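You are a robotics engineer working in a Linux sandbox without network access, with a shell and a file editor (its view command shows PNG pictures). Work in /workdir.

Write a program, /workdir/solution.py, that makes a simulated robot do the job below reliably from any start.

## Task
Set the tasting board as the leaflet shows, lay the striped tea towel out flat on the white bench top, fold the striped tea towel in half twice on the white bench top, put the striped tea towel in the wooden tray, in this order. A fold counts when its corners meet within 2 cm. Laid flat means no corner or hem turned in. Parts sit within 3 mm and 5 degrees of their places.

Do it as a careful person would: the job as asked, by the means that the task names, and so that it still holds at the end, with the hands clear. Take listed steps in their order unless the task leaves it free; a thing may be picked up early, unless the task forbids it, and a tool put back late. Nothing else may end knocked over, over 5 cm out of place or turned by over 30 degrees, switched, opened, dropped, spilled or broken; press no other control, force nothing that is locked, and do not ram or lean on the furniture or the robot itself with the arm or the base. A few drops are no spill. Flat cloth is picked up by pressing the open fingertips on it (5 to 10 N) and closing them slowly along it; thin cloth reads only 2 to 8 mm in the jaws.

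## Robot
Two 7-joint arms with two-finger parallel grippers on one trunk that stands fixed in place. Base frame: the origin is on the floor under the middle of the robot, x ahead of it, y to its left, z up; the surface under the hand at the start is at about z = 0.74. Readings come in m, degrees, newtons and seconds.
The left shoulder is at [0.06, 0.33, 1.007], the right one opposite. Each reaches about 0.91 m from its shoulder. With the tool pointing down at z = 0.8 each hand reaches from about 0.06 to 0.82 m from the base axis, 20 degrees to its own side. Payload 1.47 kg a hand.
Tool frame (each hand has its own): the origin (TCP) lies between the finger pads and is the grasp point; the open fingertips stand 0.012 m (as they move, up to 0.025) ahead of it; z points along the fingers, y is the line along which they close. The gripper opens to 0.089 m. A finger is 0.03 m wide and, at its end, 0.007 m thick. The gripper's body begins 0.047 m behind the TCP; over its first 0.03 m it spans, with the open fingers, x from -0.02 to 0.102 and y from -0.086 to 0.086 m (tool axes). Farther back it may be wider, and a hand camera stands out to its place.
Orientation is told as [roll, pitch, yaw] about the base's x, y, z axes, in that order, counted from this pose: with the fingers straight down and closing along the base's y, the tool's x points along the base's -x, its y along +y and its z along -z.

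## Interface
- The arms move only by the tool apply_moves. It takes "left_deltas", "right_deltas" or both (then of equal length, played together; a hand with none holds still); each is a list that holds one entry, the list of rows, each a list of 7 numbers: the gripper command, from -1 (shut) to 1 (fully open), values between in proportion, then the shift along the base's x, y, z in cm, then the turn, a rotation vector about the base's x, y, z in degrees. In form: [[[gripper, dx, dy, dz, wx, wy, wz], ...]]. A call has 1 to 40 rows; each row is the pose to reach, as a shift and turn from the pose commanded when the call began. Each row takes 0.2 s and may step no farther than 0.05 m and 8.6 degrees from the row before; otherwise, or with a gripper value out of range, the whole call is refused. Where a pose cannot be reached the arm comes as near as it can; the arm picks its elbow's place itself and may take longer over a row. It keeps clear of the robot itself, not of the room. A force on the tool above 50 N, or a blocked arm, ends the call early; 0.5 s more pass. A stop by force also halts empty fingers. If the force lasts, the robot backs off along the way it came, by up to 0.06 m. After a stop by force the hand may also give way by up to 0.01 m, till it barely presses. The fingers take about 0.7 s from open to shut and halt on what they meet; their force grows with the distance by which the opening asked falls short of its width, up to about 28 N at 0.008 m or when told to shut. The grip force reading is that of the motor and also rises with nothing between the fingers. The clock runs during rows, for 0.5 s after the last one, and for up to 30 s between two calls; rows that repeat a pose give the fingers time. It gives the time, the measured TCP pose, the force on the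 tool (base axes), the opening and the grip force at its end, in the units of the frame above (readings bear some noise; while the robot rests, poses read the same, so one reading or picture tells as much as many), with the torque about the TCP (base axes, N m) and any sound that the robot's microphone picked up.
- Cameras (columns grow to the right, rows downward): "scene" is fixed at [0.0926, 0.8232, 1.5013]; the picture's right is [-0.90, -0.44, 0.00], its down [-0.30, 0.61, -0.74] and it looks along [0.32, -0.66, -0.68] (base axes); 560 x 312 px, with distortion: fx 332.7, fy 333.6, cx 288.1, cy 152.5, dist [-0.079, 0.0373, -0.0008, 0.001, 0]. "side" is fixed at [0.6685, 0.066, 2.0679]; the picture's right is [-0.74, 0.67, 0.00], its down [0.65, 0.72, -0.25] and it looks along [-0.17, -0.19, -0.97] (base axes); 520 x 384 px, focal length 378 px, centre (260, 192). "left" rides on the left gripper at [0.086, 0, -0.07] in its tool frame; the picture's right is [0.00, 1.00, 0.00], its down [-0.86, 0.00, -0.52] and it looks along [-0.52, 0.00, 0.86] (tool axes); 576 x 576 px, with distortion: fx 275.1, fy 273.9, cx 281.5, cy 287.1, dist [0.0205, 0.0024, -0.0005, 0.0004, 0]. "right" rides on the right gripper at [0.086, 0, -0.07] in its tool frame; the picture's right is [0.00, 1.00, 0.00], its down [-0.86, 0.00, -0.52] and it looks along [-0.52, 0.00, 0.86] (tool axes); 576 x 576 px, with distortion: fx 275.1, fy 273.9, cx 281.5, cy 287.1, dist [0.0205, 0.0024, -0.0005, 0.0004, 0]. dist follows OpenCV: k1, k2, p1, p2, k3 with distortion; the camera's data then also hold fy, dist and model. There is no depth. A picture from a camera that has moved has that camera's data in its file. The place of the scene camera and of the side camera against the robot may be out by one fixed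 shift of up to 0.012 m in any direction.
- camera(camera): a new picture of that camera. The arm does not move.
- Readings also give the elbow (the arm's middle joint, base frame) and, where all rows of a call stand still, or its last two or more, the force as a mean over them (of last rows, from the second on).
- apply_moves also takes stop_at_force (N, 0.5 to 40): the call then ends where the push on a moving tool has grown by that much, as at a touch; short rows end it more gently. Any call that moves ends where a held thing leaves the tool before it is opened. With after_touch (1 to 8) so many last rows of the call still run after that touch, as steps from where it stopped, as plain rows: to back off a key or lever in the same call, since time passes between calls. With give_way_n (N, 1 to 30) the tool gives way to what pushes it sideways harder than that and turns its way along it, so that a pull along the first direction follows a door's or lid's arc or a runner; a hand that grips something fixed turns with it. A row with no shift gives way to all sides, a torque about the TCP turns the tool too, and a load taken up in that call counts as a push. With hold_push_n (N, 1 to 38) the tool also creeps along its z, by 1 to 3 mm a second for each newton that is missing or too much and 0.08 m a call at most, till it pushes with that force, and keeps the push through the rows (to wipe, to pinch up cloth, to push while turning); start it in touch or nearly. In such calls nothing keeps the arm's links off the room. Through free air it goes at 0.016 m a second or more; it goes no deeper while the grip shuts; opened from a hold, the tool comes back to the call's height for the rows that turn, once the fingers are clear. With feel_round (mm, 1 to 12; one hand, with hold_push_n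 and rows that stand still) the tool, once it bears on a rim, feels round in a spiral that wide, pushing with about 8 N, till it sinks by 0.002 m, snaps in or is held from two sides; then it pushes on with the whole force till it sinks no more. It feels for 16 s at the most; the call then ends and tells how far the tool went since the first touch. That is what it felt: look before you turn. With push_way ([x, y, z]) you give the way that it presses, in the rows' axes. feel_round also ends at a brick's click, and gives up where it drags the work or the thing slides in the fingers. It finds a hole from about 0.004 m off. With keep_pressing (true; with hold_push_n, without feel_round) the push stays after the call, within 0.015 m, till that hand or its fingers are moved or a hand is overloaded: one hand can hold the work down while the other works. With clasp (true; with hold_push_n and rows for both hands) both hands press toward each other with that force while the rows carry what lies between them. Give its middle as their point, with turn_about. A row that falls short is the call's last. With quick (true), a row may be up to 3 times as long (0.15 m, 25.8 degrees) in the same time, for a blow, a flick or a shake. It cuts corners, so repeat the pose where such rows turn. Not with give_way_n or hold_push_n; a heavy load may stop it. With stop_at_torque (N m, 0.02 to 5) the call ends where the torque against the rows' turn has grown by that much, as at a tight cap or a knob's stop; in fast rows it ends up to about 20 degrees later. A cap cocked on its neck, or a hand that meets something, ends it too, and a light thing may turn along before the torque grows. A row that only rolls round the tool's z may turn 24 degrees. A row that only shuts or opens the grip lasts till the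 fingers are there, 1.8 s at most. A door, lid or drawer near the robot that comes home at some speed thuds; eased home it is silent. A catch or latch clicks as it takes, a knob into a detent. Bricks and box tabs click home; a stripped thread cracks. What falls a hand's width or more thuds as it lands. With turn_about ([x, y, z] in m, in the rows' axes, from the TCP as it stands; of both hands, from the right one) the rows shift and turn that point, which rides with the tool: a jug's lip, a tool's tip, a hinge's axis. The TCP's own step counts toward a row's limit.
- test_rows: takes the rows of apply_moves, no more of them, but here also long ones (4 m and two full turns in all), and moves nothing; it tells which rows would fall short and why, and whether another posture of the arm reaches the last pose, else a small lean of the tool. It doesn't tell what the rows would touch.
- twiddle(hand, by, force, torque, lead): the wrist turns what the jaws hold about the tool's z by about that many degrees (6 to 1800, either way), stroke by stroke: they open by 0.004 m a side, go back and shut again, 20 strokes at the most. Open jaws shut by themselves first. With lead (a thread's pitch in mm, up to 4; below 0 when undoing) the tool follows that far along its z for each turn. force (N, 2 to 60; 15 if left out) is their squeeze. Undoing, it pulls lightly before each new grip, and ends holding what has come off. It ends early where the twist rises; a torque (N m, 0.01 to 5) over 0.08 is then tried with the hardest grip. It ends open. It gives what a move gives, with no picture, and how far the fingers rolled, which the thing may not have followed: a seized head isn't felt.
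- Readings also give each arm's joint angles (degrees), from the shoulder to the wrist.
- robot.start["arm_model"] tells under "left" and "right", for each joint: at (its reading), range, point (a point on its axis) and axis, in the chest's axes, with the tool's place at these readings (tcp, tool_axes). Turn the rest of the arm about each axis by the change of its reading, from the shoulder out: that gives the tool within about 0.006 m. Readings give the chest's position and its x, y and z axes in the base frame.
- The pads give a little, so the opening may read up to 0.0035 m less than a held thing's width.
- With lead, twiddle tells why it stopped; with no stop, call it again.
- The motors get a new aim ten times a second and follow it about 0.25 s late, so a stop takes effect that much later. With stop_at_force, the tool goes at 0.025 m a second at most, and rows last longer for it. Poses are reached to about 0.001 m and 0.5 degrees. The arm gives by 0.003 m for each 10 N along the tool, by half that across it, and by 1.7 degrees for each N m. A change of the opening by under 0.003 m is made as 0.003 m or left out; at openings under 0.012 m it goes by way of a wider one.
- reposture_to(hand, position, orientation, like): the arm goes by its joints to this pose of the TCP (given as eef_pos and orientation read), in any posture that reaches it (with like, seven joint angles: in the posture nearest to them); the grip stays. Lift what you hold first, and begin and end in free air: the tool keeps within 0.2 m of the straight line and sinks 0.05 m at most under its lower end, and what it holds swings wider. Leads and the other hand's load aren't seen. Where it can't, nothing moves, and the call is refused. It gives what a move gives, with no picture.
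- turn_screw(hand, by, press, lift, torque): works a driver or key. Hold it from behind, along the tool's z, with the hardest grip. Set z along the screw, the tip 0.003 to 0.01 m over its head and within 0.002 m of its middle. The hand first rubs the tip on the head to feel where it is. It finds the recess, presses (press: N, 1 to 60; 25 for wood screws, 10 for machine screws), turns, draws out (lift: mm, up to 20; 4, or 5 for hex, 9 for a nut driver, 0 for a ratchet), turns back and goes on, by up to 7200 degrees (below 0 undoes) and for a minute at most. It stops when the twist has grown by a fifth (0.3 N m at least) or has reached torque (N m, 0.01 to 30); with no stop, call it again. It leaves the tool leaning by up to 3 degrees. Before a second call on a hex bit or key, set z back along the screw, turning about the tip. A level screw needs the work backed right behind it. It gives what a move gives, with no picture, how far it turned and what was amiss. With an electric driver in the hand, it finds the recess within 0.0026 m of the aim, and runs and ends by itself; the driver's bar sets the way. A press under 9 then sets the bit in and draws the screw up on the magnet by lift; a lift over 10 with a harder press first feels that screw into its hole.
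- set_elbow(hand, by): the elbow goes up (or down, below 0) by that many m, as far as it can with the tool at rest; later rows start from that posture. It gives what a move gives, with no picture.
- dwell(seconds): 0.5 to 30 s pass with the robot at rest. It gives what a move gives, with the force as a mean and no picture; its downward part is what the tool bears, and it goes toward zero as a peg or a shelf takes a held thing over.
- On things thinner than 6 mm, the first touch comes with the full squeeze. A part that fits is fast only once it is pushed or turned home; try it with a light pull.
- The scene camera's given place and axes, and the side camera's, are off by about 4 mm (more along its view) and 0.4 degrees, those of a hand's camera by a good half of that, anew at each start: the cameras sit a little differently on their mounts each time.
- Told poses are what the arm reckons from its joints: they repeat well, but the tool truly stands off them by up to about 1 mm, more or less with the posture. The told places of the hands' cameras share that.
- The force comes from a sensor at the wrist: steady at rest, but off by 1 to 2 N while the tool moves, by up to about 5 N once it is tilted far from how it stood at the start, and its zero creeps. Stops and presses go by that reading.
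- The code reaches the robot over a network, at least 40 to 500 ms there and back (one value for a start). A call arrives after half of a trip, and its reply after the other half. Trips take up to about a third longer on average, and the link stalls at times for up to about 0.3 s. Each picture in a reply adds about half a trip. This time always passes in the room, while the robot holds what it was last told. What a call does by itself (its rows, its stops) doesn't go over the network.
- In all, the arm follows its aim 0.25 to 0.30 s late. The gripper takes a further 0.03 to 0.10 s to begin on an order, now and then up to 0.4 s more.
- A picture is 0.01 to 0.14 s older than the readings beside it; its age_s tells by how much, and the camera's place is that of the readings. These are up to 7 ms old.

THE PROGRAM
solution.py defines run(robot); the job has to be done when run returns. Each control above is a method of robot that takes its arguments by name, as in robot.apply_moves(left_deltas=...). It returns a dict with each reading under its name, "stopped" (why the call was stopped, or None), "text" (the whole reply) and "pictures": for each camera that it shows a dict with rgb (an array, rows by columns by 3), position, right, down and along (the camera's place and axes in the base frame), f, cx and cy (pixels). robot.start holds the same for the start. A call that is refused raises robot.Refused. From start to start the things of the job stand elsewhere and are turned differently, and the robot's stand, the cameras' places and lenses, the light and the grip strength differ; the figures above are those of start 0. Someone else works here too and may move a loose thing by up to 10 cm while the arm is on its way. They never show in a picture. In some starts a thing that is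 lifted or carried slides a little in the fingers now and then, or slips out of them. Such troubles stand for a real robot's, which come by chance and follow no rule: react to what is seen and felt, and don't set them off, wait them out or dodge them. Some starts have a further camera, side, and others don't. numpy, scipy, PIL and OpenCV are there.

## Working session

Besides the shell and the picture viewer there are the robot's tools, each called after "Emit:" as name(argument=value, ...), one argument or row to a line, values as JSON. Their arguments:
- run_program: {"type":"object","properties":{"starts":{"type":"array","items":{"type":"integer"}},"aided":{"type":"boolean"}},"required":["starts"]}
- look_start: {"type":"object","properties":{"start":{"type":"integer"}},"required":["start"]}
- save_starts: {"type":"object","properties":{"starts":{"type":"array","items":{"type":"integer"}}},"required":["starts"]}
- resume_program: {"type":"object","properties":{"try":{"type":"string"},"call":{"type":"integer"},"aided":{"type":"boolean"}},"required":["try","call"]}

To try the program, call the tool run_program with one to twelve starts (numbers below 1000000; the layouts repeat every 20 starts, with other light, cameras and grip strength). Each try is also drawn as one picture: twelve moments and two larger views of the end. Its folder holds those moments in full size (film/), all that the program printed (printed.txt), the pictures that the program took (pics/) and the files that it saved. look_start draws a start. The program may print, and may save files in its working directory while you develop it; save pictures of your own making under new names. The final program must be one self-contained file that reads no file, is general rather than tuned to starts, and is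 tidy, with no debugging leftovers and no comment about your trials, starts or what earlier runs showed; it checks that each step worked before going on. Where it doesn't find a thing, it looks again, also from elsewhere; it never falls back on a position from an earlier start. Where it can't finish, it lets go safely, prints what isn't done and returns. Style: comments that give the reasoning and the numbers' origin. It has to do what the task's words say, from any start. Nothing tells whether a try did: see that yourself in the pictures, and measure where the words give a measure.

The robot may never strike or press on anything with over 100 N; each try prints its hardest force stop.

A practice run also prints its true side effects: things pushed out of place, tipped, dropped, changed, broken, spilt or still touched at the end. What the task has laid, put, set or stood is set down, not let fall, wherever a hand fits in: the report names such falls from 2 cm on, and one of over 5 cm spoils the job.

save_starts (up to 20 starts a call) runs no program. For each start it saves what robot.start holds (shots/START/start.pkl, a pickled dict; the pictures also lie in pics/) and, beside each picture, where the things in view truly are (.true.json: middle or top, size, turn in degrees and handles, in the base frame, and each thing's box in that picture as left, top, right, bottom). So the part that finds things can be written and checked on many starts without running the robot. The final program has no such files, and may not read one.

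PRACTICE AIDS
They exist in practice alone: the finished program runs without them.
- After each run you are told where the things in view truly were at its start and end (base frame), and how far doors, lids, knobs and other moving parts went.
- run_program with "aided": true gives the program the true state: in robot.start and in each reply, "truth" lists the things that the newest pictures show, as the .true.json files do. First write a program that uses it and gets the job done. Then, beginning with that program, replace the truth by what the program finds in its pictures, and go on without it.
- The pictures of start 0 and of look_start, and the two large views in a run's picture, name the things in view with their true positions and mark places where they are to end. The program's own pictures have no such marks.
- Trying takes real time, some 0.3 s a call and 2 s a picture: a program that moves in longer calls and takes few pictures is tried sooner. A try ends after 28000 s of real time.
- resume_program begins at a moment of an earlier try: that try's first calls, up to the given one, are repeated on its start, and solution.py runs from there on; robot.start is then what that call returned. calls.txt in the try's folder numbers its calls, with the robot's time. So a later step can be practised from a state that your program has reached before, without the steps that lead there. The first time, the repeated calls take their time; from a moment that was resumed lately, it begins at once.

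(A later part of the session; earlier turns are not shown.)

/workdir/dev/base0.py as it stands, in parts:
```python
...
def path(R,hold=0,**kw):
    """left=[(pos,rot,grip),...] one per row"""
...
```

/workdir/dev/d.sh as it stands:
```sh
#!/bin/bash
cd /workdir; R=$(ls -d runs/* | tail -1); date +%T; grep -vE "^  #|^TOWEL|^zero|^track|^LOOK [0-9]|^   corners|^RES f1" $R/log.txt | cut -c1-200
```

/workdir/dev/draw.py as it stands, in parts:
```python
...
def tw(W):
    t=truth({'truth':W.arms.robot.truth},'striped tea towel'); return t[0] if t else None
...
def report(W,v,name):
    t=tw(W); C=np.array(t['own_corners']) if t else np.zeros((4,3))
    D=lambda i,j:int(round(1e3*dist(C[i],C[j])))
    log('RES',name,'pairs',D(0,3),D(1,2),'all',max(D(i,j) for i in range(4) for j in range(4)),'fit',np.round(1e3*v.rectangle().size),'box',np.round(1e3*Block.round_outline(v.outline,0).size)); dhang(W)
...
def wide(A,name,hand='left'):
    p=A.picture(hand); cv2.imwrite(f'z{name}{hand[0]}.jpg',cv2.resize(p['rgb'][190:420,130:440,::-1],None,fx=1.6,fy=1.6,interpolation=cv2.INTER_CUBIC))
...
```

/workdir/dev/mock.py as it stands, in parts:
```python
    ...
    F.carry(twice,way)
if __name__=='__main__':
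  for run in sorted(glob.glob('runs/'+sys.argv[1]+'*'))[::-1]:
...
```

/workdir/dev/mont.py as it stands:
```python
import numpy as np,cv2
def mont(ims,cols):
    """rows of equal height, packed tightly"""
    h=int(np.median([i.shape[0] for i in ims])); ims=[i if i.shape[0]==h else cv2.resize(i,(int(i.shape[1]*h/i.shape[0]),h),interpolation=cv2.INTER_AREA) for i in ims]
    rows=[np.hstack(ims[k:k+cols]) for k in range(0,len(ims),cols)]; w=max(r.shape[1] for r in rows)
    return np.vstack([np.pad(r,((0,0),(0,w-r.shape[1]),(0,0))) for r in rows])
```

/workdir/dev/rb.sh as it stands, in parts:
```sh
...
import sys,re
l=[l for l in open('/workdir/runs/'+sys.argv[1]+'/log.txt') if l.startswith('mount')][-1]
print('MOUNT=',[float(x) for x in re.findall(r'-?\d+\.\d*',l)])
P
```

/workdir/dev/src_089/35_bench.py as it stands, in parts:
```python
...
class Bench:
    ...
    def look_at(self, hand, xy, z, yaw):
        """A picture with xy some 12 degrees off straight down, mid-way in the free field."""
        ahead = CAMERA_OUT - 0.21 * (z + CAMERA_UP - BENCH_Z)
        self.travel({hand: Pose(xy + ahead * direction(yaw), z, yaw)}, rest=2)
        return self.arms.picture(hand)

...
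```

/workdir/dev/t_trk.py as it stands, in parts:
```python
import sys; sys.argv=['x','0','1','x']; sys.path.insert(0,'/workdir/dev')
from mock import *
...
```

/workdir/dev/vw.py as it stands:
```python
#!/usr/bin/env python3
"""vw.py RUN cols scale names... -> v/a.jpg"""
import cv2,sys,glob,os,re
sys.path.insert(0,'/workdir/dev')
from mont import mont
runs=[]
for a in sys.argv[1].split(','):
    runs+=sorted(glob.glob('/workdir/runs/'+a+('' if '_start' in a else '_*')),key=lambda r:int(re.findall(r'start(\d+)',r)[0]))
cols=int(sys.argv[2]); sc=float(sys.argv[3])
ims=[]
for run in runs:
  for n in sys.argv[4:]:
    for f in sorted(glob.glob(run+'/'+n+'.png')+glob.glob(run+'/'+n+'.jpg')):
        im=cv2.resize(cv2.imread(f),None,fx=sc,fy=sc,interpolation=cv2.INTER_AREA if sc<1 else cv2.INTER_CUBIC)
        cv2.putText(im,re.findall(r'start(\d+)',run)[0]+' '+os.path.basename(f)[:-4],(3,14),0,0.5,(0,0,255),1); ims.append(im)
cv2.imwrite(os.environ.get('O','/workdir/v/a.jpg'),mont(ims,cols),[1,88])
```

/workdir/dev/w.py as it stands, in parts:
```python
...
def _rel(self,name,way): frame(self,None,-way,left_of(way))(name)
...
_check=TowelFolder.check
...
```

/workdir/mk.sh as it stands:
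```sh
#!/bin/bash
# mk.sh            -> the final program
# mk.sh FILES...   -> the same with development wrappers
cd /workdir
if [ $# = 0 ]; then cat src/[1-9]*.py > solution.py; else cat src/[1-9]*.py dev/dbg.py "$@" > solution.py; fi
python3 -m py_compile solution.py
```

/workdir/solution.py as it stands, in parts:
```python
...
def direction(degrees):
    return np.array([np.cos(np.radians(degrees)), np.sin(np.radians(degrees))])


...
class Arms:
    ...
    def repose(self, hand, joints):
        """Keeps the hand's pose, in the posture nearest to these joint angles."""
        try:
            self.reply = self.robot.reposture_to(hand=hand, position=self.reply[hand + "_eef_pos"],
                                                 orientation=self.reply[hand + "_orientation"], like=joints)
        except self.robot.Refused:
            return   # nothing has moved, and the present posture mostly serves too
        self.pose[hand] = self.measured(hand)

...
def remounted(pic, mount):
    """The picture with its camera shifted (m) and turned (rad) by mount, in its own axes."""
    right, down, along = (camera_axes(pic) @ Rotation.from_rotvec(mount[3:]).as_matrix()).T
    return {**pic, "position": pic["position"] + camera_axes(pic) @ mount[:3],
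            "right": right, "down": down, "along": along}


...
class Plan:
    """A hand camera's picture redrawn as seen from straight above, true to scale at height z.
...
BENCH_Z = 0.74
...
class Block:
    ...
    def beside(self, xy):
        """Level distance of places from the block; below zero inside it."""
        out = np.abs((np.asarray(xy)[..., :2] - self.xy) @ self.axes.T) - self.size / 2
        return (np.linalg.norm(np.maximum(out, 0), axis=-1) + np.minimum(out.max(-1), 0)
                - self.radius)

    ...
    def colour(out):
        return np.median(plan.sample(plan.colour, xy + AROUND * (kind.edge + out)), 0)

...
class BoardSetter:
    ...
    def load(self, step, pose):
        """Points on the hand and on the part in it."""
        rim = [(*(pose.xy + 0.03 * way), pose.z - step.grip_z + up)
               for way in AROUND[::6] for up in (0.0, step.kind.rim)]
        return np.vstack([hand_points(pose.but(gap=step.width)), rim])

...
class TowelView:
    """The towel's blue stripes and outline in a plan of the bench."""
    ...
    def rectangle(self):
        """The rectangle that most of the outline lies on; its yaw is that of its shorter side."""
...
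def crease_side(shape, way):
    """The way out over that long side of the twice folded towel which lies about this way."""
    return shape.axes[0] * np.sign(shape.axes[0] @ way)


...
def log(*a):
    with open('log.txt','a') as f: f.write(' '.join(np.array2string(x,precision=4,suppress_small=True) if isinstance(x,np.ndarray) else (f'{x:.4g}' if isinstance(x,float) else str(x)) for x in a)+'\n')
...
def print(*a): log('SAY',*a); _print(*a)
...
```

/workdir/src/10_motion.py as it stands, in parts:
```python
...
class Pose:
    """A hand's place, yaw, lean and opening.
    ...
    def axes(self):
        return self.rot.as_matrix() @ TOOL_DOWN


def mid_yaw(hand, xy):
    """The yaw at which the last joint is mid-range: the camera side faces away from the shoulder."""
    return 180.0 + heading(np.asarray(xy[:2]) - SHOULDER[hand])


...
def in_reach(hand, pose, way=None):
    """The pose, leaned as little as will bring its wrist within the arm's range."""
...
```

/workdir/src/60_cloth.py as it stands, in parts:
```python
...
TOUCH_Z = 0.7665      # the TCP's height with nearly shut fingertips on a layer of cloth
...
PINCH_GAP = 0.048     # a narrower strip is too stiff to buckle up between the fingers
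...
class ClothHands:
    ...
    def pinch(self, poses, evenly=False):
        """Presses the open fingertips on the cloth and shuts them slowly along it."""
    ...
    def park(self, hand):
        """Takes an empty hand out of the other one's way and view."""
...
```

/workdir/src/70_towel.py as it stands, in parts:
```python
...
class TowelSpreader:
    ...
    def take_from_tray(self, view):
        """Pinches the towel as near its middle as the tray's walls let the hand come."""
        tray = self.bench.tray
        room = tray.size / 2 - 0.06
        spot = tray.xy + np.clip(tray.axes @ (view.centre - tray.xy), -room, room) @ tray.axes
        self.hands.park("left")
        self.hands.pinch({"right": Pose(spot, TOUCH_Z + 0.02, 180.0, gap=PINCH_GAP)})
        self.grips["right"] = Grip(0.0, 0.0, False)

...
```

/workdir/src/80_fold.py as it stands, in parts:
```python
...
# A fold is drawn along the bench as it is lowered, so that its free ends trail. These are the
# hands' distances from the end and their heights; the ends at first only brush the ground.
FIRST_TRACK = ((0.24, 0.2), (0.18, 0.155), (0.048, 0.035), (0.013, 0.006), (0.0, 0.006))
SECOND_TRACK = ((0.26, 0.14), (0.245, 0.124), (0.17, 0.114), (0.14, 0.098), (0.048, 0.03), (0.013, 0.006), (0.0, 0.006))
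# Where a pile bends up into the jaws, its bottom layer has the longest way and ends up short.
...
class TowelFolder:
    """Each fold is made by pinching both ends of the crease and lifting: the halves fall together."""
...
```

Emit:
resume_program(
  try="090_start18",
  call=258,
  aided=true,
)

```text
start 18: the program ran to its end; ended at 635 s after 14 calls; force stops 0; side effects: none; picture: runs/094_start18/film.png
truly, at the start (base frame, m): tasting board middle [0.503, 0.227, 0.749], turned -136.0 degrees; brewing cup middle [0.421, 0.39, 0.768], turned -24.0 degrees; china lid middle [0.303, 0.38, 0.754], turned -175.0 degrees; tasting bowl middle [0.287, 0.04, 0.759], turned -82.0 degrees; tasting bowl middle [0.589, 0.411, 0.759], turned 178.0 degrees; tasting bowl middle [0.253, 0.223, 0.759], turned -89.0 degrees; striped tea towel middle [0.394, -0.056, 0.755], its own corners [[0.299, -0.063, 0.741], [0.381, -0.094, 0.741], [0.497, 0.015, 0.741], [0.384, 0.078, 0.741]], 28% lying open; white bench top top [0.546, -0.06, 0.74], turned -90.0 degrees; towel tray top [0.386, -0.42, 0.745], turned -90.0 degrees; wooden tray middle [0.386, -0.42, 0.752], turned -90.0 degrees; leaflet middle [0.754, 0.171, 0.873], turned -92.0 degrees
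truly, at the end (base frame, m): tasting board middle [0.503, 0.226, 0.749], turned -136.0 degrees; brewing cup middle [0.553, 0.226, 0.779], turned -23.0 degrees; china lid middle [0.553, 0.225, 0.814], turned -176.0 degrees; tasting bowl middle [0.452, 0.226, 0.771], turned -60.0 degrees; tasting bowl middle [0.5, 0.176, 0.771], turned 112.0 degrees; tasting bowl middle [0.505, 0.276, 0.771], turned -180.0 degrees; striped tea towel middle [0.507, -0.111, 0.746], its own corners [[0.615, -0.071, 0.741], [0.617, -0.07, 0.743], [0.614, -0.053, 0.745], [0.586, -0.056, 0.741]], 27% lying open; white bench top top [0.546, -0.06, 0.74], turned -90.0 degrees; towel tray top [0.384, -0.427, 0.745], turned -88.0 degrees; wooden tray middle [0.384, -0.427, 0.752], turned -88.0 degrees; leaflet middle [0.754, 0.171, 0.873], turned -92.0 degrees
```

```bash
cd /workdir; dev/d.sh | tail -n +3; python3 dev/vw.py 094 4 0.7 'z4*'
```

```text
LOOK hanging (3,-2,9) (3,-1,12) (25,-13,25) (-31,15,25)
LOOK st1 (17,-1,1) (22,0,1) (18,-14,8) (-57,16,2)
LOOK st2 (16,0,1) (21,-2,2) (12,-14,5) (-49,16,1)
LOOK st3 (12,0,1) (16,-1,3) (6,-14,6) (-34,15,1)
LOOK st4 (10,2,1) (13,0,3) (2,-13,6) (-25,11,1)
LOOK st5 (10,3,1) (12,1,3) (0,-11,4) (-22,7,1)
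LOOK st6 (10,3,1) (11,1,3) (1,-11,4) (-22,6,1)
LOOK off (10,4,1) (12,2,3) (0,-11,5) (-22,5,1)
RES open 0.27 top 0.775 d[2 28 17 33 18 34] z[1 3 5 1]
```

View /workdir/v/a.jpg

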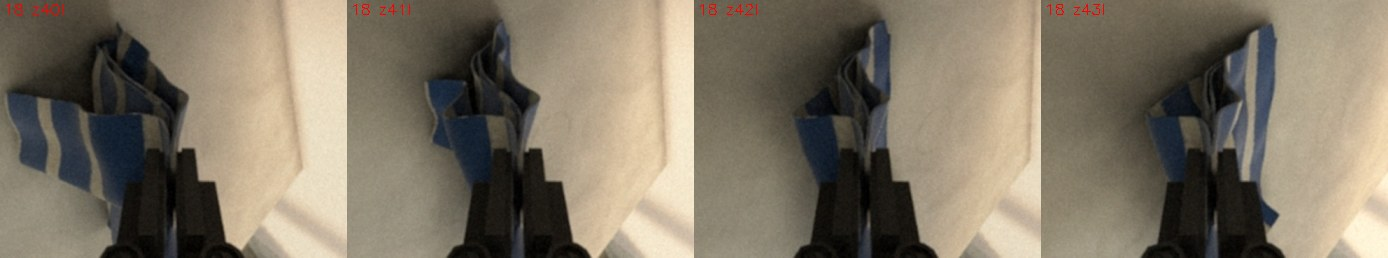

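```bash
cd /workdir; ./mk.sh; cat > dev/st.py <<'E'
import sys,glob,pickle,re,cv2,numpy as np
sys.path.insert(0,'/workdir'); sys.path.insert(0,'/workdir/dev')
exec(open('/workdir/solution.py').read())
from mont import mont
def pics(run):
    R='/workdir/runs/'+run
    cs=sorted(glob.glob(R+'/c[0-9]*_right.pkl')); ps=[p for p in sorted(glob.glob(R+'/pics/*_right.png'))]
    ps=ps[-len(cs):]
    l=[l for l in open(R+'/log.txt') if l.startswith('mount')][-1]; m=np.array([float(x) for x in re.findall(r'-?\d+\.\d*',l)])
    out={}
    for c,p in zip(cs,ps):
        d=pickle.load(open(c,'rb')); pic={**d['pic'],'rgb':cv2.imread(p)[...,::-1]}
        for k in ('position','right','down','along'): pic[k]=np.array(pic[k],float)
        out[int(re.findall(r'c(\d+)_r',c)[0])]=({**remounted(pic,m),'gap':0.089},d['truth'])
    return out
def relief(a,b,xy,reach=0.14):
    heights=np.arange(0.0,0.042,0.002); cost=[]
    for h in heights:
        pa,pb=(Plan(p,BENCH_Z+h,xy,reach) for p in (a,b))
        ma,mb=(np.log(p.colour[...,2]/p.colour[...,0]) for p in (pa,pb))
        cost.append(cv2.GaussianBlur(np.abs(ma-mb),(0,0),9))
    return heights[np.argmin(cost,0)],pa
if __name__=='__main__':
  ims=[]
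  for run in ['086_start%d'%s for s in (12,13,15,19,16,1,14,17,18)]+['090_start18']:
    P=pics(run); log=open('/workdir/runs/'+run+'/log.txt').read()
    n=int(re.findall(r'LOOK \d+ call (\d+).*\nRES (?:f2|after the second)',log)[0])
    ks=sorted(P); i=ks.index(n); j=ks[i+1] if run.startswith('086') else ks[i-1]
    a,b=P[n][0],P[j][0]
    t=[t for t in P[n][1] if t['name']=='striped tea towel'][0]
    v=TowelView(Plan(a,BENCH_Z+0.006,t['centre'][:2],0.14))
    H,pa=relief(a,b,t['centre'][:2])
    sh=v.rectangle(); inside=(sh.beside(pa.xy)<-0.006)
    way=crease_side(sh,direction(150)); free=inside&((pa.xy-sh.xy)@way<0)
    print(run,re.findall(r'RES (?:f2|after the second fold) (pairs \d+ \d+ all \d+)',log)[0],'top',t['top_z'],'all',np.round(1e3*np.percentile(H[inside],[50,90,97,99.5])),'free',np.round(1e3*np.percentile(H[free],[50,90,97,99.5])))
    im=cv2.applyColorMap((H*6000*inside).astype(np.uint8),cv2.COLORMAP_JET)[::-1,::-1].copy(); cv2.putText(im,run[-7:],(3,14),0,0.5,(255,255,255),1); ims.append(im)
  cv2.imwrite('/workdir/v/a.jpg',mont(ims,5))
E
python3 dev/st.py
```

```text
086_start12 pairs 13 9 all 13 top 0.758 all [ 4. 40. 40. 40.] free [ 2. 40. 40. 40.]
086_start13 pairs 11 9 all 14 top 0.76 all [ 0.  6.  8. 40.] free [ 0.  4.  8. 16.]
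086_start15 pairs 4 5 all 16 top 0.766 all [ 0.  2. 10. 14.] free [0. 0. 2. 6.]
086_start19 pairs 8 10 all 12 top 0.761 all [ 2. 10. 14. 18.] free [ 2. 10. 16. 18.]
086_start16 pairs 14 9 all 23 top 0.757 all [12. 18. 40. 40.] free [12. 14. 18. 40.]
086_start1 pairs 9 20 all 23 top 0.761 all [ 4. 40. 40. 40.] free [ 2. 40. 40. 40.]
086_start14 pairs 6 11 all 23 top 0.757 all [ 8. 14. 16. 40.] free [ 8.  8. 10. 12.]
086_start17 pairs 18 26 all 43 top 0.764 all [ 0.  4. 14. 40.] free [ 0.  0. 10. 40.]
086_start18 pairs 37 17 all 39 top 0.77 all [ 8. 40. 40. 40.] free [ 8. 40. 40. 40.]
090_start18 pairs 78 19 all 82 top 0.775 all [10. 40. 40. 40.] free [ 8. 40. 40. 40.]
```

View /workdir/v/a.jpg

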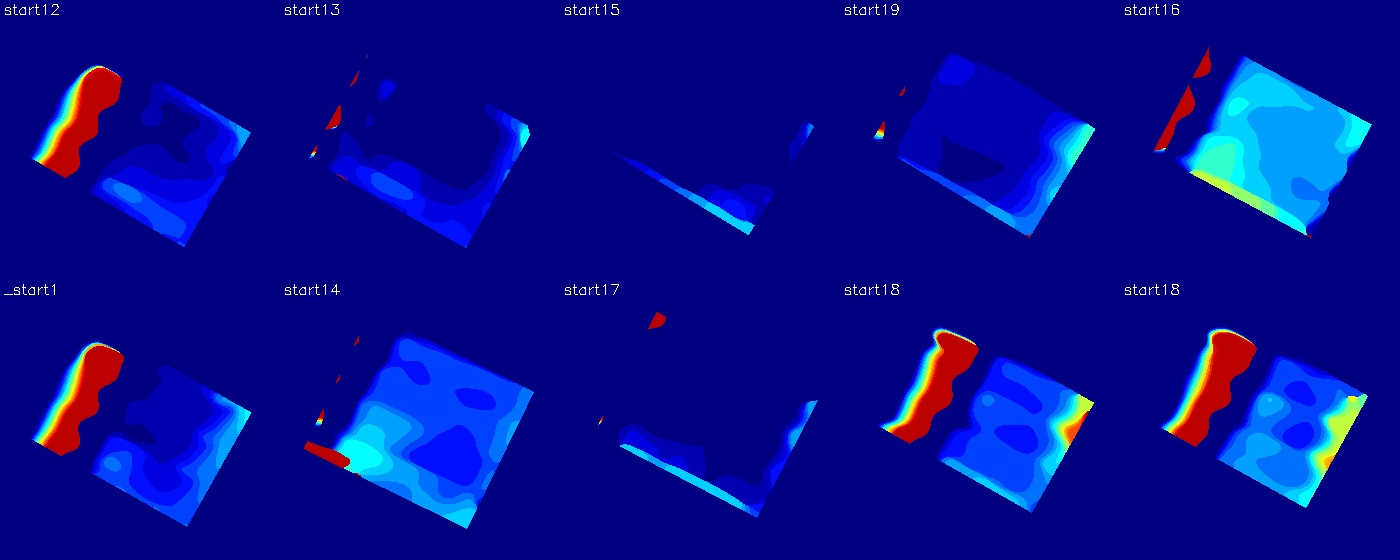

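```bash
cd /workdir; python3 - <<'P'
def edit(path, pairs):
    s=open(path).read()
    for a,b in pairs:
        assert s.count(a)==1,(path,a,s.count(a))
        s=s.replace(a,b)
    open(path,'w').write(s)
edit('src/80_fold.py',[
("SECOND_TRACK = ((0.26, 0.14), (0.245, 0.124), (0.17, 0.114), (0.14, 0.098), (0.048, 0.03), (0.013, 0.006), (0.0, 0.006))",
 "SECOND_TRACK = ((0.26, 0.138), (0.24, 0.127), (0.07, 0.066), (0.013, 0.006), (0.0, 0.006))"),
("hands' distances from the end and their heights; the ends at first only brush the ground.",
 "hands' distances from the end and their heights. The way down is gentle while the ends\n# touch down one by one: an end that flares forward would stub and roll under."),
])
edit('src/70_towel.py',[
('''        """Pinches the towel as near its middle as the tray's walls let the hand come."""
        tray = self.bench.tray
        room = tray.size / 2 - 0.06
        spot = tray.xy + np.clip(tray.axes @ (view.centre - tray.xy), -room, room) @ tray.axes
        self.hands.park("left")
        self.hands.pinch({"right": Pose(spot, TOUCH_Z + 0.02, 180.0, gap=PINCH_GAP)})
''','''        """Pinches the towel's far half, which the elbow reaches best, well in from the tray's walls."""
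        tray = self.bench.tray
        room = tray.size / 2 - 0.07
        spot = tray.xy + np.clip(tray.axes @ (view.centre + (0.05, 0.0) - tray.xy), -room, room) @ tray.axes
        self.hands.park("left")
        pose = Pose(spot, TOUCH_Z + 0.014, mid_yaw("right", spot), gap=PINCH_GAP)
        self.hands.pinch({"right": in_reach("right", pose)}, evenly=True)
'''),
])
P
cat > dev/w2.py <<'E'
# one pass only; stereo pairs for the relief
def _pair(self,view,name):
    sh=view.rectangle(); across=sh.axes[0] if name!='f1' else sh.axes[1]
    if name=='f1': return
    ps=[self.bench.look_at('right',sh.xy+s*0.06*across,0.98,180) for s in (1,-1)]
    _pickle.dump((ps,sh.__dict__,tw(self)),open(f'pair_{name}.pkl','wb'))
def _chk(self,view,fold,when):
    if view.found: report(self,view,when)
    if when=='beside the tray': _pair(self,view,'sw')
    try: return _check(self,view,fold,when)
    except Failed as e:
        log('WOULD FAIL',e); return view
TowelFolder.check=_chk
_free=TowelFolder.free_track
def _ft(self,line,way,track,*a):
    _rel(self,'up',way); wide(self.arms,'33' if track is SECOND_TRACK else '23')
    return _free(self,line,way,track,*a)
TowelFolder.free_track=_ft
_spread=TowelSpreader.spread_out
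_ONCE=[]
def _sp(self):
    if _ONCE: raise RuntimeError('second attempt')
    _ONCE.append(1); return _spread(self)
TowelSpreader.spread_out=_sp
_look=TowelSpreader.look
def _lk(self):
    if self.arms.reply['clock']>1000: raise RuntimeError('too long')
    return _look(self)
TowelSpreader.look=_lk
E
./mk.sh dev/draw.py dev/w.py dev/w2.py
```

```text
(no output)
```

Emit:
run_program(
  starts=[3,5,6,7,8,9,10,11,0,4,14,17],
  aided=true,
)

```text
start 3: the program ran to its end; ended at 946 s after 462 calls; force stops 0; side effects: none; picture: runs/095_start3/film.png
truly, at the start (base frame, m): tasting board middle [0.583, 0.112, 0.749], turned 179.0 degrees; brewing cup middle [0.564, 0.255, 0.768], turned 172.0 degrees; china lid middle [0.415, 0.252, 0.754], turned 2.0 degrees; tasting bowl middle [0.383, -0.015, 0.759], turned -121.0 degrees; tasting bowl middle [0.432, 0.157, 0.759], turned 177.0 degrees; tasting bowl middle [0.25, 0.005, 0.759], turned -81.0 degrees; striped tea towel middle [0.526, -0.081, 0.757], its own corners [[0.446, -0.067, 0.741], [0.502, -0.118, 0.741], [0.645, -0.032, 0.741], [0.522, -0.014, 0.744]], 23% lying open; white bench top top [0.596, -0.16, 0.74], turned -90.0 degrees; towel tray top [0.436, -0.52, 0.745], turned -90.0 degrees; leaflet middle [0.799, 0.156, 0.873], turned -95.0 degrees; wooden tray middle [0.436, -0.52, 0.752], turned -90.0 degrees
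truly, at the end (base frame, m): tasting board middle [0.581, 0.114, 0.749], turned -180.0 degrees; brewing cup middle [0.617, 0.079, 0.779], turned 165.0 degrees; china lid middle [0.616, 0.078, 0.814], turned 6.0 degrees; tasting bowl middle [0.616, 0.149, 0.771], turned -129.0 degrees; tasting bowl middle [0.545, 0.078, 0.771], turned -177.0 degrees; tasting bowl middle [0.545, 0.148, 0.771], turned -68.0 degrees; striped tea towel middle [0.507, -0.209, 0.745], its own corners [[0.624, -0.162, 0.743], [0.614, -0.177, 0.743], [0.605, -0.157, 0.741], [0.599, -0.154, 0.765]], 28% lying open; white bench top top [0.596, -0.16, 0.74], turned -90.0 degrees; towel tray top [0.436, -0.52, 0.745], turned -90.0 degrees; wooden tray middle [0.436, -0.52, 0.752], turned -90.0 degrees; leaflet middle [0.799, 0.156, 0.873], turned -95.0 degrees
The board is set.
The towel lies flat.
The towel measures 197 by 299 mm after the first fold.
Beginning anew: the tray was not found.
Not done: laying out, folding and putting away the towel (second attempt).

start 5: the program ran to its end; ended at 888 s after 368 calls; force stops 0; side effects: none; picture: runs/095_start5/film.png
truly, at the start (base frame, m): tasting board middle [0.651, 0.256, 0.749], turned 151.0 degrees; brewing cup middle [0.492, 0.22, 0.768], turned 170.0 degrees; china lid middle [0.42, 0.317, 0.754], turned 108.0 degrees; tasting bowl middle [0.391, 0.201, 0.759], turned 76.0 degrees; tasting bowl middle [0.686, 0.418, 0.759], turned -22.0 degrees; tasting bowl middle [0.509, 0.432, 0.759], turned 153.0 degrees; striped tea towel middle [0.548, -0.063, 0.76], its own corners [[0.46, -0.046, 0.741], [0.513, -0.093, 0.741], [0.665, 0.002, 0.741], [0.54, -0.085, 0.795]], 20% lying open; white bench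 top top [0.696, -0.06, 0.74], turned -90.0 degrees; towel tray top [0.536, -0.42, 0.745], turned -90.0 degrees; wooden tray middle [0.536, -0.42, 0.752], turned -90.0 degrees
truly, at the end (base frame, m): tasting board middle [0.651, 0.256, 0.749], turned 151.0 degrees; brewing cup middle [0.666, 0.208, 0.779], turned 174.0 degrees; china lid middle [0.666, 0.208, 0.814], turned 106.0 degrees; tasting bowl middle [0.637, 0.304, 0.771], turned 79.0 degrees; tasting bowl middle [0.602, 0.242, 0.771], turned -25.0 degrees; tasting bowl middle [0.7, 0.269, 0.771], turned 82.0 degrees; striped tea towel middle [0.535, -0.408, 0.749], its own corners [[0.443, -0.335, 0.748], [0.444, -0.335, 0.751], [0.441, -0.34, 0.754], [0.435, -0.348, 0.746]], 27% lying open; white bench top top [0.696, -0.06, 0.74], turned -90.0 degrees; towel tray top [0.536, -0.42, 0.745], turned -90.0 degrees; wooden tray middle [0.536, -0.42, 0.752], turned -90.0 degrees
The board is set.
The towel lies flat.
The towel measures 199 by 299 mm after the first fold.
The towel measures 143 by 208 mm after the second fold.
The towel measures 143 by 204 mm beside the tray.
The towel measures 140 by 200 mm in the tray.
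The folded towel lies in the tray.

start 6: the program ran to its end; ended at 731 s after 311 calls; force stops 0; side effects: none; picture: runs/095_start6/film.png
truly, at the start (base frame, m): tasting board middle [0.634, 0.154, 0.749], turned 50.0 degrees; brewing cup middle [0.446, -0.022, 0.768], turned 6.0 degrees; china lid middle [0.618, 0.401, 0.754], turned 2.0 degrees; tasting bowl middle [0.476, 0.177, 0.759], turned 9.0 degrees; tasting bowl middle [0.706, 0.322, 0.759], turned -54.0 degrees; tasting bowl middle [0.446, 0.303, 0.759], turned 150.0 degrees; striped tea towel middle [0.633, -0.08, 0.758], its own corners [[0.541, -0.088, 0.741], [0.595, -0.142, 0.743], [0.726, -0.004, 0.741], [0.605, 0.005, 0.741]], 25% lying open; white bench top top [0.696, -0.11, 0.74], turned -90.0 degrees; towel tray top [0.536, -0.47, 0.745], turned -90.0 degrees; wooden tray middle [0.536, -0.47, 0.752], turned -90.0 degrees
truly, at the end (base frame, m): tasting board middle [0.634, 0.154, 0.749], turned 50.0 degrees; brewing cup middle [0.584, 0.148, 0.779], turned 6.0 degrees; china lid middle [0.584, 0.148, 0.814], turned 5.0 degrees; tasting bowl middle [0.683, 0.159, 0.771], turned -45.0 degrees; tasting bowl middle [0.637, 0.104, 0.771], turned -14.0 degrees; tasting bowl middle [0.629, 0.204, 0.771], turned -38.0 degrees; striped tea towel middle [0.534, -0.46, 0.749], its own corners [[0.443, -0.38, 0.748], [0.444, -0.382, 0.746], [0.438, -0.391, 0.746], [0.45, -0.397, 0.752]], 26% lying open; white bench top top [0.696, -0.11, 0.74], turned -90.0 degrees; towel tray top [0.536, -0.47, 0.745], turned -90.0 degrees; wooden tray middle [0.536, -0.47, 0.752], turned -90.0 degrees
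The board is set.
The towel lies flat.
The towel measures 199 by 296 mm after the first fold.
The towel measures 153 by 201 mm after the second fold.
The towel measures 147 by 201 mm beside the tray.
The towel measures 154 by 195 mm in the tray.
The folded towel lies in the tray.

start 7: the program ran to its end; ended at 700 s after 281 calls; force stops 0; side effects: none; picture: runs/095_start7/film.png
truly, at the start (base frame, m): tasting board middle [0.532, 0.111, 0.749], turned 23.0 degrees; brewing cup middle [0.356, 0.085, 0.768], turned -133.0 degrees; china lid middle [0.376, 0.195, 0.754], turned -92.0 degrees; tasting bowl middle [0.425, 0.33, 0.759], turned 64.0 degrees; tasting bowl middle [0.319, 0.298, 0.759], turned 14.0 degrees; tasting bowl middle [0.263, -0.028, 0.759], turned 39.0 degrees; striped tea towel middle [0.445, -0.172, 0.76], its own corners [[0.348, -0.187, 0.741], [0.426, -0.216, 0.741], [0.512, -0.101, 0.741], [0.383, -0.056, 0.741]], 25% lying open; white bench top top [0.546, -0.16, 0.74], turned -90.0 degrees; towel tray top [0.386, -0.52, 0.745], turned -90.0 degrees; leaflet middle [0.76, 0.136, 0.873], turned -89.0 degrees
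truly, at the end (base frame, m): tasting board middle [0.533, 0.109, 0.749], turned 23.0 degrees; brewing cup middle [0.487, 0.127, 0.779], turned -134.0 degrees; china lid middle [0.487, 0.127, 0.814], turned -94.0 degrees; tasting bowl middle [0.581, 0.091, 0.771], turned 77.0 degrees; tasting bowl middle [0.514, 0.062, 0.771], turned -9.0 degrees; tasting bowl middle [0.553, 0.156, 0.771], turned -145.0 degrees; striped tea towel middle [0.378, -0.51, 0.749], its own corners [[0.276, -0.452, 0.746], [0.276, -0.45, 0.757], [0.278, -0.447, 0.748], [0.283, -0.448, 0.747]], 26% lying open; white bench top top [0.546, -0.16, 0.74], turned -90.0 degrees; towel tray top [0.386, -0.52, 0.745], turned -90.0 degrees; wooden tray middle [0.386, -0.52, 0.752], turned -90.0 degrees
The board is set.
The towel lies flat.
The towel measures 197 by 296 mm after the first fold.
The towel measures 141 by 199 mm after the second fold.
The towel measures 141 by 200 mm beside the tray.
The towel measures 139 by 197 mm in the tray.
The folded towel lies in the tray.

start 8: the program ran to its end; ended at 1008 s after 362 calls; force stops 0; side effects: none; picture: runs/095_start8/film.png
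truly, at the start (base frame, m): tasting board middle [0.524, 0.118, 0.749], turned 106.0 degrees; brewing cup middle [0.497, 0.322, 0.768], turned -82.0 degrees; china lid middle [0.433, 0.419, 0.754], turned 178.0 degrees; tasting bowl middle [0.361, 0.05, 0.759], turned -70.0 degrees; tasting bowl middle [0.383, 0.283, 0.759], turned 55.0 degrees; tasting bowl middle [0.608, 0.324, 0.759], turned -44.0 degrees; striped tea towel middle [0.513, -0.127, 0.759], its own corners [[0.415, -0.148, 0.741], [0.499, -0.173, 0.741], [0.575, -0.02, 0.742], [0.468, -0.05, 0.741]], 21% lying open; white bench top top [0.646, -0.11, 0.74], turned -90.0 degrees; towel tray top [0.486, -0.47, 0.745], turned -90.0 degrees; leaflet middle [0.84, 0.258, 0.873], turned -93.0 degrees
truly, at the end (base frame, m): tasting board middle [0.524, 0.118, 0.749], turned 106.0 degrees; brewing cup middle [0.5, 0.074, 0.779], turned -81.0 degrees; china lid middle [0.499, 0.073, 0.814], turned -180.0 degrees; tasting bowl middle [0.547, 0.162, 0.771], turned -69.0 degrees; tasting bowl middle [0.567, 0.093, 0.771], turned 16.0 degrees; tasting bowl middle [0.48, 0.142, 0.771], turned -38.0 degrees; striped tea towel middle [0.433, -0.165, 0.735], its own corners [[0.624, -0.018, 0.741], [0.623, -0.303, 0.741], [0.296, -0.313, 0.677], [0.304, -0.029, 0.676]], 85% lying open; white bench top top [0.646, -0.11, 0.74], turned -90.0 degrees; towel tray top [0.486, -0.47, 0.745], turned -90.0 degrees; wooden tray middle [0.486, -0.47, 0.752], turned -90.0 degrees
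The board is set.
Laying out again: the cloth slipped from the fingers.
Not done: laying out, folding and putting away the towel (too long).

start 9: the program ran to its end; ended at 798 s after 371 calls; force stops 0; side effects: none; picture: runs/095_start9/film.png
truly, at the start (base frame, m): tasting board middle [0.669, 0.124, 0.749], turned -179.0 degrees; brewing cup middle [0.614, 0.273, 0.768], turned 154.0 degrees; china lid middle [0.581, 0.426, 0.754], turned 150.0 degrees; tasting bowl middle [0.5, 0.229, 0.759], turned -66.0 degrees; tasting bowl middle [0.512, 0.322, 0.759], turned 120.0 degrees; tasting bowl middle [0.473, 0.136, 0.759], turned -37.0 degrees; striped tea towel middle [0.608, -0.115, 0.758], its own corners [[0.53, -0.09, 0.741], [0.586, -0.147, 0.741], [0.713, -0.08, 0.741], [0.606, -0.015, 0.741]], 22% lying open; white bench top top [0.696, -0.11, 0.74], turned -90.0 degrees; towel tray top [0.536, -0.47, 0.745], turned -90.0 degrees; wooden tray middle [0.536, -0.47, 0.752], turned -90.0 degrees
truly, at the end (base frame, m): tasting board middle [0.668, 0.124, 0.749], turned -179.0 degrees; brewing cup middle [0.705, 0.09, 0.779], turned 154.0 degrees; china lid middle [0.704, 0.09, 0.814], turned 148.0 degrees; tasting bowl middle [0.633, 0.089, 0.771], turned -39.0 degrees; tasting bowl middle [0.631, 0.159, 0.771], turned 104.0 degrees; tasting bowl middle [0.703, 0.16, 0.771], turned -42.0 degrees; striped tea towel middle [0.537, -0.472, 0.751], its own corners [[0.433, -0.43, 0.757], [0.454, -0.376, 0.746], [0.458, -0.388, 0.748], [0.436, -0.422, 0.746]], 28% lying open; white bench top top [0.696, -0.11, 0.74], turned -90.0 degrees; towel tray top [0.536, -0.47, 0.745], turned -90.0 degrees; wooden tray middle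 [0.536, -0.47, 0.752], turned -90.0 degrees
The board is set.
Laying out again: the cloth slipped from the fingers.
Laying out again: the cloth slipped from the fingers.
The towel lies flat.
The towel measures 197 by 294 mm after the first fold.
The towel measures 153 by 210 mm in the tray.
The folded towel lies in the tray.

start 10: the program ran to its end; ended at 1001 s after 415 calls; force stops 0; side effects: none; picture: runs/095_start10/film.png
truly, at the start (base frame, m): tasting board middle [0.507, 0.13, 0.749], turned 41.0 degrees; brewing cup middle [0.547, 0.336, 0.768], turned 107.0 degrees; china lid middle [0.453, 0.405, 0.754], turned 104.0 degrees; tasting bowl middle [0.267, 0.035, 0.759], turned -72.0 degrees; tasting bowl middle [0.346, 0.282, 0.759], turned 105.0 degrees; tasting bowl middle [0.331, 0.186, 0.759], turned -143.0 degrees; striped tea towel middle [0.477, -0.116, 0.759], its own corners [[0.368, -0.102, 0.741], [0.441, -0.15, 0.741], [0.564, -0.042, 0.741], [0.512, -0.023, 0.741]], 21% lying open; white bench top top [0.546, -0.11, 0.74], turned -90.0 degrees; towel tray top [0.386, -0.47, 0.745], turned -90.0 degrees; leaflet middle [0.781, 0.211, 0.873], turned -90.0 degrees; wooden tray middle [0.386, -0.47, 0.752], turned -90.0 degrees
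truly, at the end (base frame, m): tasting board middle [0.507, 0.13, 0.749], turned 41.0 degrees; brewing cup middle [0.457, 0.133, 0.779], turned 109.0 degrees; china lid middle [0.457, 0.133, 0.814], turned 108.0 degrees; tasting bowl middle [0.511, 0.181, 0.771], turned 114.0 degrees; tasting bowl middle [0.503, 0.08, 0.771], turned 144.0 degrees; tasting bowl middle [0.558, 0.128, 0.771], turned 162.0 degrees; striped tea towel middle [0.396, -0.223, 0.746], its own corners [[0.301, -0.158, 0.751], [0.277, -0.171, 0.741], [0.37, -0.124, 0.771], [0.391, -0.183, 0.741]], 31% lying open; white bench top top [0.546, -0.11, 0.74], turned -90.0 degrees; towel tray top [0.386, -0.47, 0.745], turned -90.0 degrees; wooden tray middle [0.386, -0.47, 0.752], turned -90.0 degrees
The board is set.
Laying out again: the cloth slipped from the fingers.
The towel lies flat.
The towel measures 198 by 302 mm after the first fold.
Not done: laying out, folding and putting away the towel (too long).

start 11: the program ran to its end; ended at 673 s after 322 calls; force stops 0; side effects: tasting towel on the floor; picture: runs/095_start11/film.png
truly, at the start (base frame, m): tasting board middle [0.476, 0.075, 0.749], turned 69.0 degrees; brewing cup middle [0.426, 0.249, 0.768], turned -165.0 degrees; china lid middle [0.294, 0.354, 0.754], turned 112.0 degrees; tasting bowl middle [0.55, 0.217, 0.759], turned -93.0 degrees; tasting bowl middle [0.308, 0.215, 0.759], turned 86.0 degrees; tasting bowl middle [0.332, 0.025, 0.759], turned -89.0 degrees; striped tea towel middle [0.419, -0.139, 0.757], its own corners [[0.329, -0.134, 0.741], [0.412, -0.163, 0.741], [0.549, -0.087, 0.741], [0.391, -0.041, 0.741]], 24% lying open; white bench top top [0.546, -0.16, 0.74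], turned -90.0 degrees; towel tray top [0.386, -0.52, 0.745], turned -90.0 degrees; leaflet middle [0.771, 0.112, 0.873], turned -92.0 degrees
truly, at the end (base frame, m): tasting board middle [0.476, 0.075, 0.749], turned 69.0 degrees; brewing cup middle [0.43, 0.054, 0.779], turned -167.0 degrees; china lid middle [0.43, 0.053, 0.814], turned 114.0 degrees; tasting bowl middle [0.495, 0.028, 0.771], turned 140.0 degrees; tasting bowl middle [0.456, 0.121, 0.771], turned -179.0 degrees; tasting bowl middle [0.522, 0.095, 0.771], turned -89.0 degrees; striped tea towel middle [-0.178, -0.52, 0.008], its own corners [[-0.309, -0.682, 0.001], [-0.185, -0.696, 0.001], [0.032, -0.426, 0.001], [-0.237, -0.345, 0.004]], 60% lying open; white bench top top [0.546, -0.16, 0.74], turned -90.0 degrees; towel tray top [0.392, -0.524, 0.745], turned -90.0 degrees
The board is set.
Laying out again: the cloth could not be pinched.
Laying out again: the cloth could not be pinched.
Laying out again: the hands cannot get at the towel.
Laying out again: the towel was not found.
Laying out again: the towel was not found.
Laying out again: the towel was not found.
Laying out again: the towel was not found.
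Laying out again: the towel was not found.
Laying out again: the towel was not found.
Laying out again: the towel was not found.
Laying out again: the towel was not found.
Laying out again: the towel was not found.
Laying out again: the towel was not found.
Laying out again: the towel was not found.
Not done: laying out, folding and putting away the towel (the towel does not lie flat).

start 0: the program ran to its end; ended at 639 s after 284 calls; force stops 0; side effects: none; picture: runs/095_start0/film.png
truly, at the start (base frame, m): tasting board middle [0.501, 0.073, 0.749], turned 26.0 degrees; brewing cup middle [0.514, 0.37, 0.768], turned 99.0 degrees; china lid middle [0.496, 0.254, 0.754], turned 95.0 degrees; tasting bowl middle [0.343, 0.229, 0.759], turned -60.0 degrees; tasting bowl middle [0.247, 0.19, 0.759], turned -71.0 degrees; tasting bowl middle [0.342, 0.011, 0.759], turned 95.0 degrees; striped tea towel middle [0.503, -0.167, 0.758], its own corners [[0.417, -0.168, 0.741], [0.482, -0.193, 0.741], [0.578, -0.112, 0.741], [0.514, -0.115, 0.744]], 22% lying open; white bench top top [0.546, -0.16, 0.74], turned -90.0 degrees; towel tray top [0.386, -0.52, 0.745], turned -90.0 degrees; wooden tray middle [0.386, -0.52, 0.752], turned -90.0 degrees; leaflet middle [0.743, 0.142, 0.873], turned -90.0 degrees
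truly, at the end (base frame, m): tasting board middle [0.5, 0.073, 0.749], turned 26.0 degrees; brewing cup middle [0.453, 0.088, 0.779], turned 100.0 degrees; china lid middle [0.452, 0.088, 0.814], turned 95.0 degrees; tasting bowl middle [0.483, 0.025, 0.771], turned -83.0 degrees; tasting bowl middle [0.518, 0.12, 0.771], turned 99.0 degrees; tasting bowl middle [0.548, 0.057, 0.771], turned 114.0 degrees; striped tea towel middle [0.384, -0.507, 0.749], its own corners [[0.286, -0.444, 0.749], [0.288, -0.441, 0.757], [0.291, -0.435, 0.757], [0.291, -0.437, 0.751]], 27% lying open; white bench top top [0.546, -0.16, 0.74], turned -90.0 degrees; towel tray top [0.386, -0.52, 0.745], turned -90.0 degrees; wooden tray middle [0.386, -0.52, 0.752], turned -90.0 degrees
The board is set.
The towel lies flat.
The towel measures 199 by 298 mm after the first fold.
The towel measures 143 by 200 mm after the second fold.
The towel measures 142 by 203 mm beside the tray.
The towel measures 140 by 199 mm in the tray.
The folded towel lies in the tray.

start 4: the program ran to its end; ended at 580 s after 268 calls; force stops 0; side effects: none; picture: runs/095_start4/film.png
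truly, at the start (base frame, m): tasting board middle [0.512, -0.007, 0.749], turned 179.0 degrees; brewing cup middle [0.446, 0.149, 0.768], turned 73.0 degrees; china lid middle [0.458, 0.266, 0.754], turned -172.0 degrees; tasting bowl middle [0.335, -0.107, 0.759], turned -127.0 degrees; tasting bowl middle [0.285, 0.079, 0.759], turned 95.0 degrees; tasting bowl middle [0.278, 0.232, 0.759], turned 101.0 degrees; striped tea towel middle [0.459, -0.218, 0.757], its own corners [[0.379, -0.211, 0.741], [0.446, -0.241, 0.741], [0.583, -0.15, 0.741], [0.445, -0.109, 0.741]], 24% lying open; white bench top top [0.546, -0.21, 0.74], turned -90.0 degrees; towel tray top [0.386, -0.57, 0.745], turned -90.0 degrees; leaflet middle [0.729, 0.011, 0.873], turned -91.0 degrees; wooden tray middle [0.386, -0.57, 0.752], turned -90.0 degrees
truly, at the end (base frame, m): tasting board middle [0.512, -0.006, 0.749], turned 179.0 degrees; brewing cup middle [0.548, -0.042, 0.779], turned 75.0 degrees; china lid middle [0.548, -0.042, 0.814], turned -170.0 degrees; tasting bowl middle [0.549, 0.029, 0.771], turned 93.0 degrees; tasting bowl middle [0.476, -0.04, 0.771], turned 122.0 degrees; tasting bowl middle [0.477, 0.03, 0.771], turned 89.0 degrees; striped tea towel middle [0.383, -0.563, 0.749], its own corners [[0.287, -0.498, 0.746], [0.281, -0.503, 0.76], [0.282, -0.494, 0.748], [0.299, -0.491, 0.749]], 27% lying open; white bench top top [0.546, -0.21, 0.74], turned -90.0 degrees; towel tray top [0.386, -0.57, 0.745], turned -90.0 degrees; wooden tray middle [0.386, -0.57, 0.752], turned -90.0 degrees
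The board is set.
The towel lies flat.
The towel measures 199 by 295 mm after the first fold.
The towel measures 142 by 205 mm in the tray.
The folded towel lies in the tray.

start 14: the program ran to its end; ended at 723 s after 325 calls; force stops 0; side effects: none; picture: runs/095_start14/film.png
truly, at the start (base frame, m): tasting board middle [0.574, 0.12, 0.749], turned -62.0 degrees; brewing cup middle [0.542, 0.282, 0.768], turned 51.0 degrees; china lid middle [0.384, 0.382, 0.754], turned -15.0 degrees; tasting bowl middle [0.373, 0.283, 0.759], turned 93.0 degrees; tasting bowl middle [0.666, 0.305, 0.759], turned 22.0 degrees; tasting bowl middle [0.397, -0.005, 0.759], turned -37.0 degrees; striped tea towel middle [0.534, -0.127, 0.759], its own corners [[0.448, -0.13, 0.741], [0.516, -0.167, 0.741], [0.669, -0.044, 0.741], [0.539, -0.015, 0.742]], 23% lying open; white bench top top [0.646, -0.11, 0.74], turned -90.0 degrees; towel tray top [0.486, -0.47, 0.745], turned -90.0 degrees; wooden tray middle [0.486, -0.47, 0.752], turned -90.0 degrees
truly, at the end (base frame, m): tasting board middle [0.573, 0.12, 0.749], turned -62.0 degrees; brewing cup middle [0.587, 0.168, 0.779], turned 55.0 degrees; china lid middle [0.587, 0.167, 0.814], turned -19.0 degrees; tasting bowl middle [0.525, 0.135, 0.771], turned -3.0 degrees; tasting bowl middle [0.56, 0.071, 0.771], turned 20.0 degrees; tasting bowl middle [0.621, 0.104, 0.771], turned -6.0 degrees; striped tea towel middle [0.492, -0.203, 0.744], its own corners [[0.393, -0.145, 0.741], [0.401, -0.132, 0.755], [0.41, -0.109, 0.741], [0.402, -0.137, 0.741]], 27% lying open; white bench top top [0.646, -0.11, 0.74], turned -90.0 degrees; towel tray top [0.486, -0.47, 0.745], turned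 -90.0 degrees; wooden tray middle [0.486, -0.47, 0.752], turned -90.0 degrees
The board is set.
The towel lies flat.
The towel measures 200 by 298 mm after the first fold.
The towel measures 155 by 201 mm after the second fold.
The towel measures 152 by 198 mm beside the tray.
The towel measures 151 by 199 mm after the second fold.
The towel measures 151 by 199 mm beside the tray.
The towel measures 150 by 199 mm after the second fold.
The towel measures 151 by 199 mm beside the tray.
Beginning anew: the fingers did not get the folded towel.
Not done: laying out, folding and putting away the towel (second attempt).

start 17: the program ran to its end; ended at 783 s after 346 calls; force stops 0; side effects: none; picture: runs/095_start17/film.png
truly, at the start (base frame, m): tasting board middle [0.591, 0.163, 0.749], turned -52.0 degrees; brewing cup middle [0.32, 0.247, 0.768], turned 129.0 degrees; china lid middle [0.374, 0.398, 0.754], turned -143.0 degrees; tasting bowl middle [0.568, 0.366, 0.759], turned -45.0 degrees; tasting bowl middle [0.547, 0.469, 0.759], turned 90.0 degrees; tasting bowl middle [0.402, 0.068, 0.759], turned -79.0 degrees; striped tea towel middle [0.546, -0.079, 0.759], its own corners [[0.454, -0.07, 0.741], [0.518, -0.122, 0.741], [0.644, -0.033, 0.749], [0.539, -0.071, 0.769]], 22% lying open; white bench top top [0.646, -0.06, 0.74], turned -90.0 degrees; towel tray top [0.486, -0.42, 0.745], turned -90.0 degrees; leaflet middle [0.858, 0.259, 0.873], turned -89.0 degrees; wooden tray middle [0.486, -0.42, 0.752], turned -90.0 degrees
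truly, at the end (base frame, m): tasting board middle [0.591, 0.162, 0.749], turned -52.0 degrees; brewing cup middle [0.597, 0.212, 0.779], turned 135.0 degrees; china lid middle [0.597, 0.211, 0.814], turned -146.0 degrees; tasting bowl middle [0.585, 0.112, 0.771], turned -79.0 degrees; tasting bowl middle [0.542, 0.169, 0.771], turned 11.0 degrees; tasting bowl middle [0.64, 0.155, 0.771], turned 136.0 degrees; striped tea towel middle [0.486, -0.416, 0.749], its own corners [[0.376, -0.383, 0.748], [0.389, -0.351, 0.746], [0.393, -0.343, 0.754], [0.381, -0.365, 0.751]], 27% lying open; white bench top top [0.646, -0.06, 0.74], turned -90.0 degrees; towel tray top [0.486, -0.42, 0.745], turned -90.0 degrees; wooden tray middle [0.486, -0.42, 0.752], turned -90.0 degrees
The board is set.
The towel lies flat.
The towel measures 197 by 295 mm after the first fold.
The towel measures 155 by 203 mm after the second fold.
The towel measures 155 by 205 mm beside the tray.
The folded towel lies in the tray.
```

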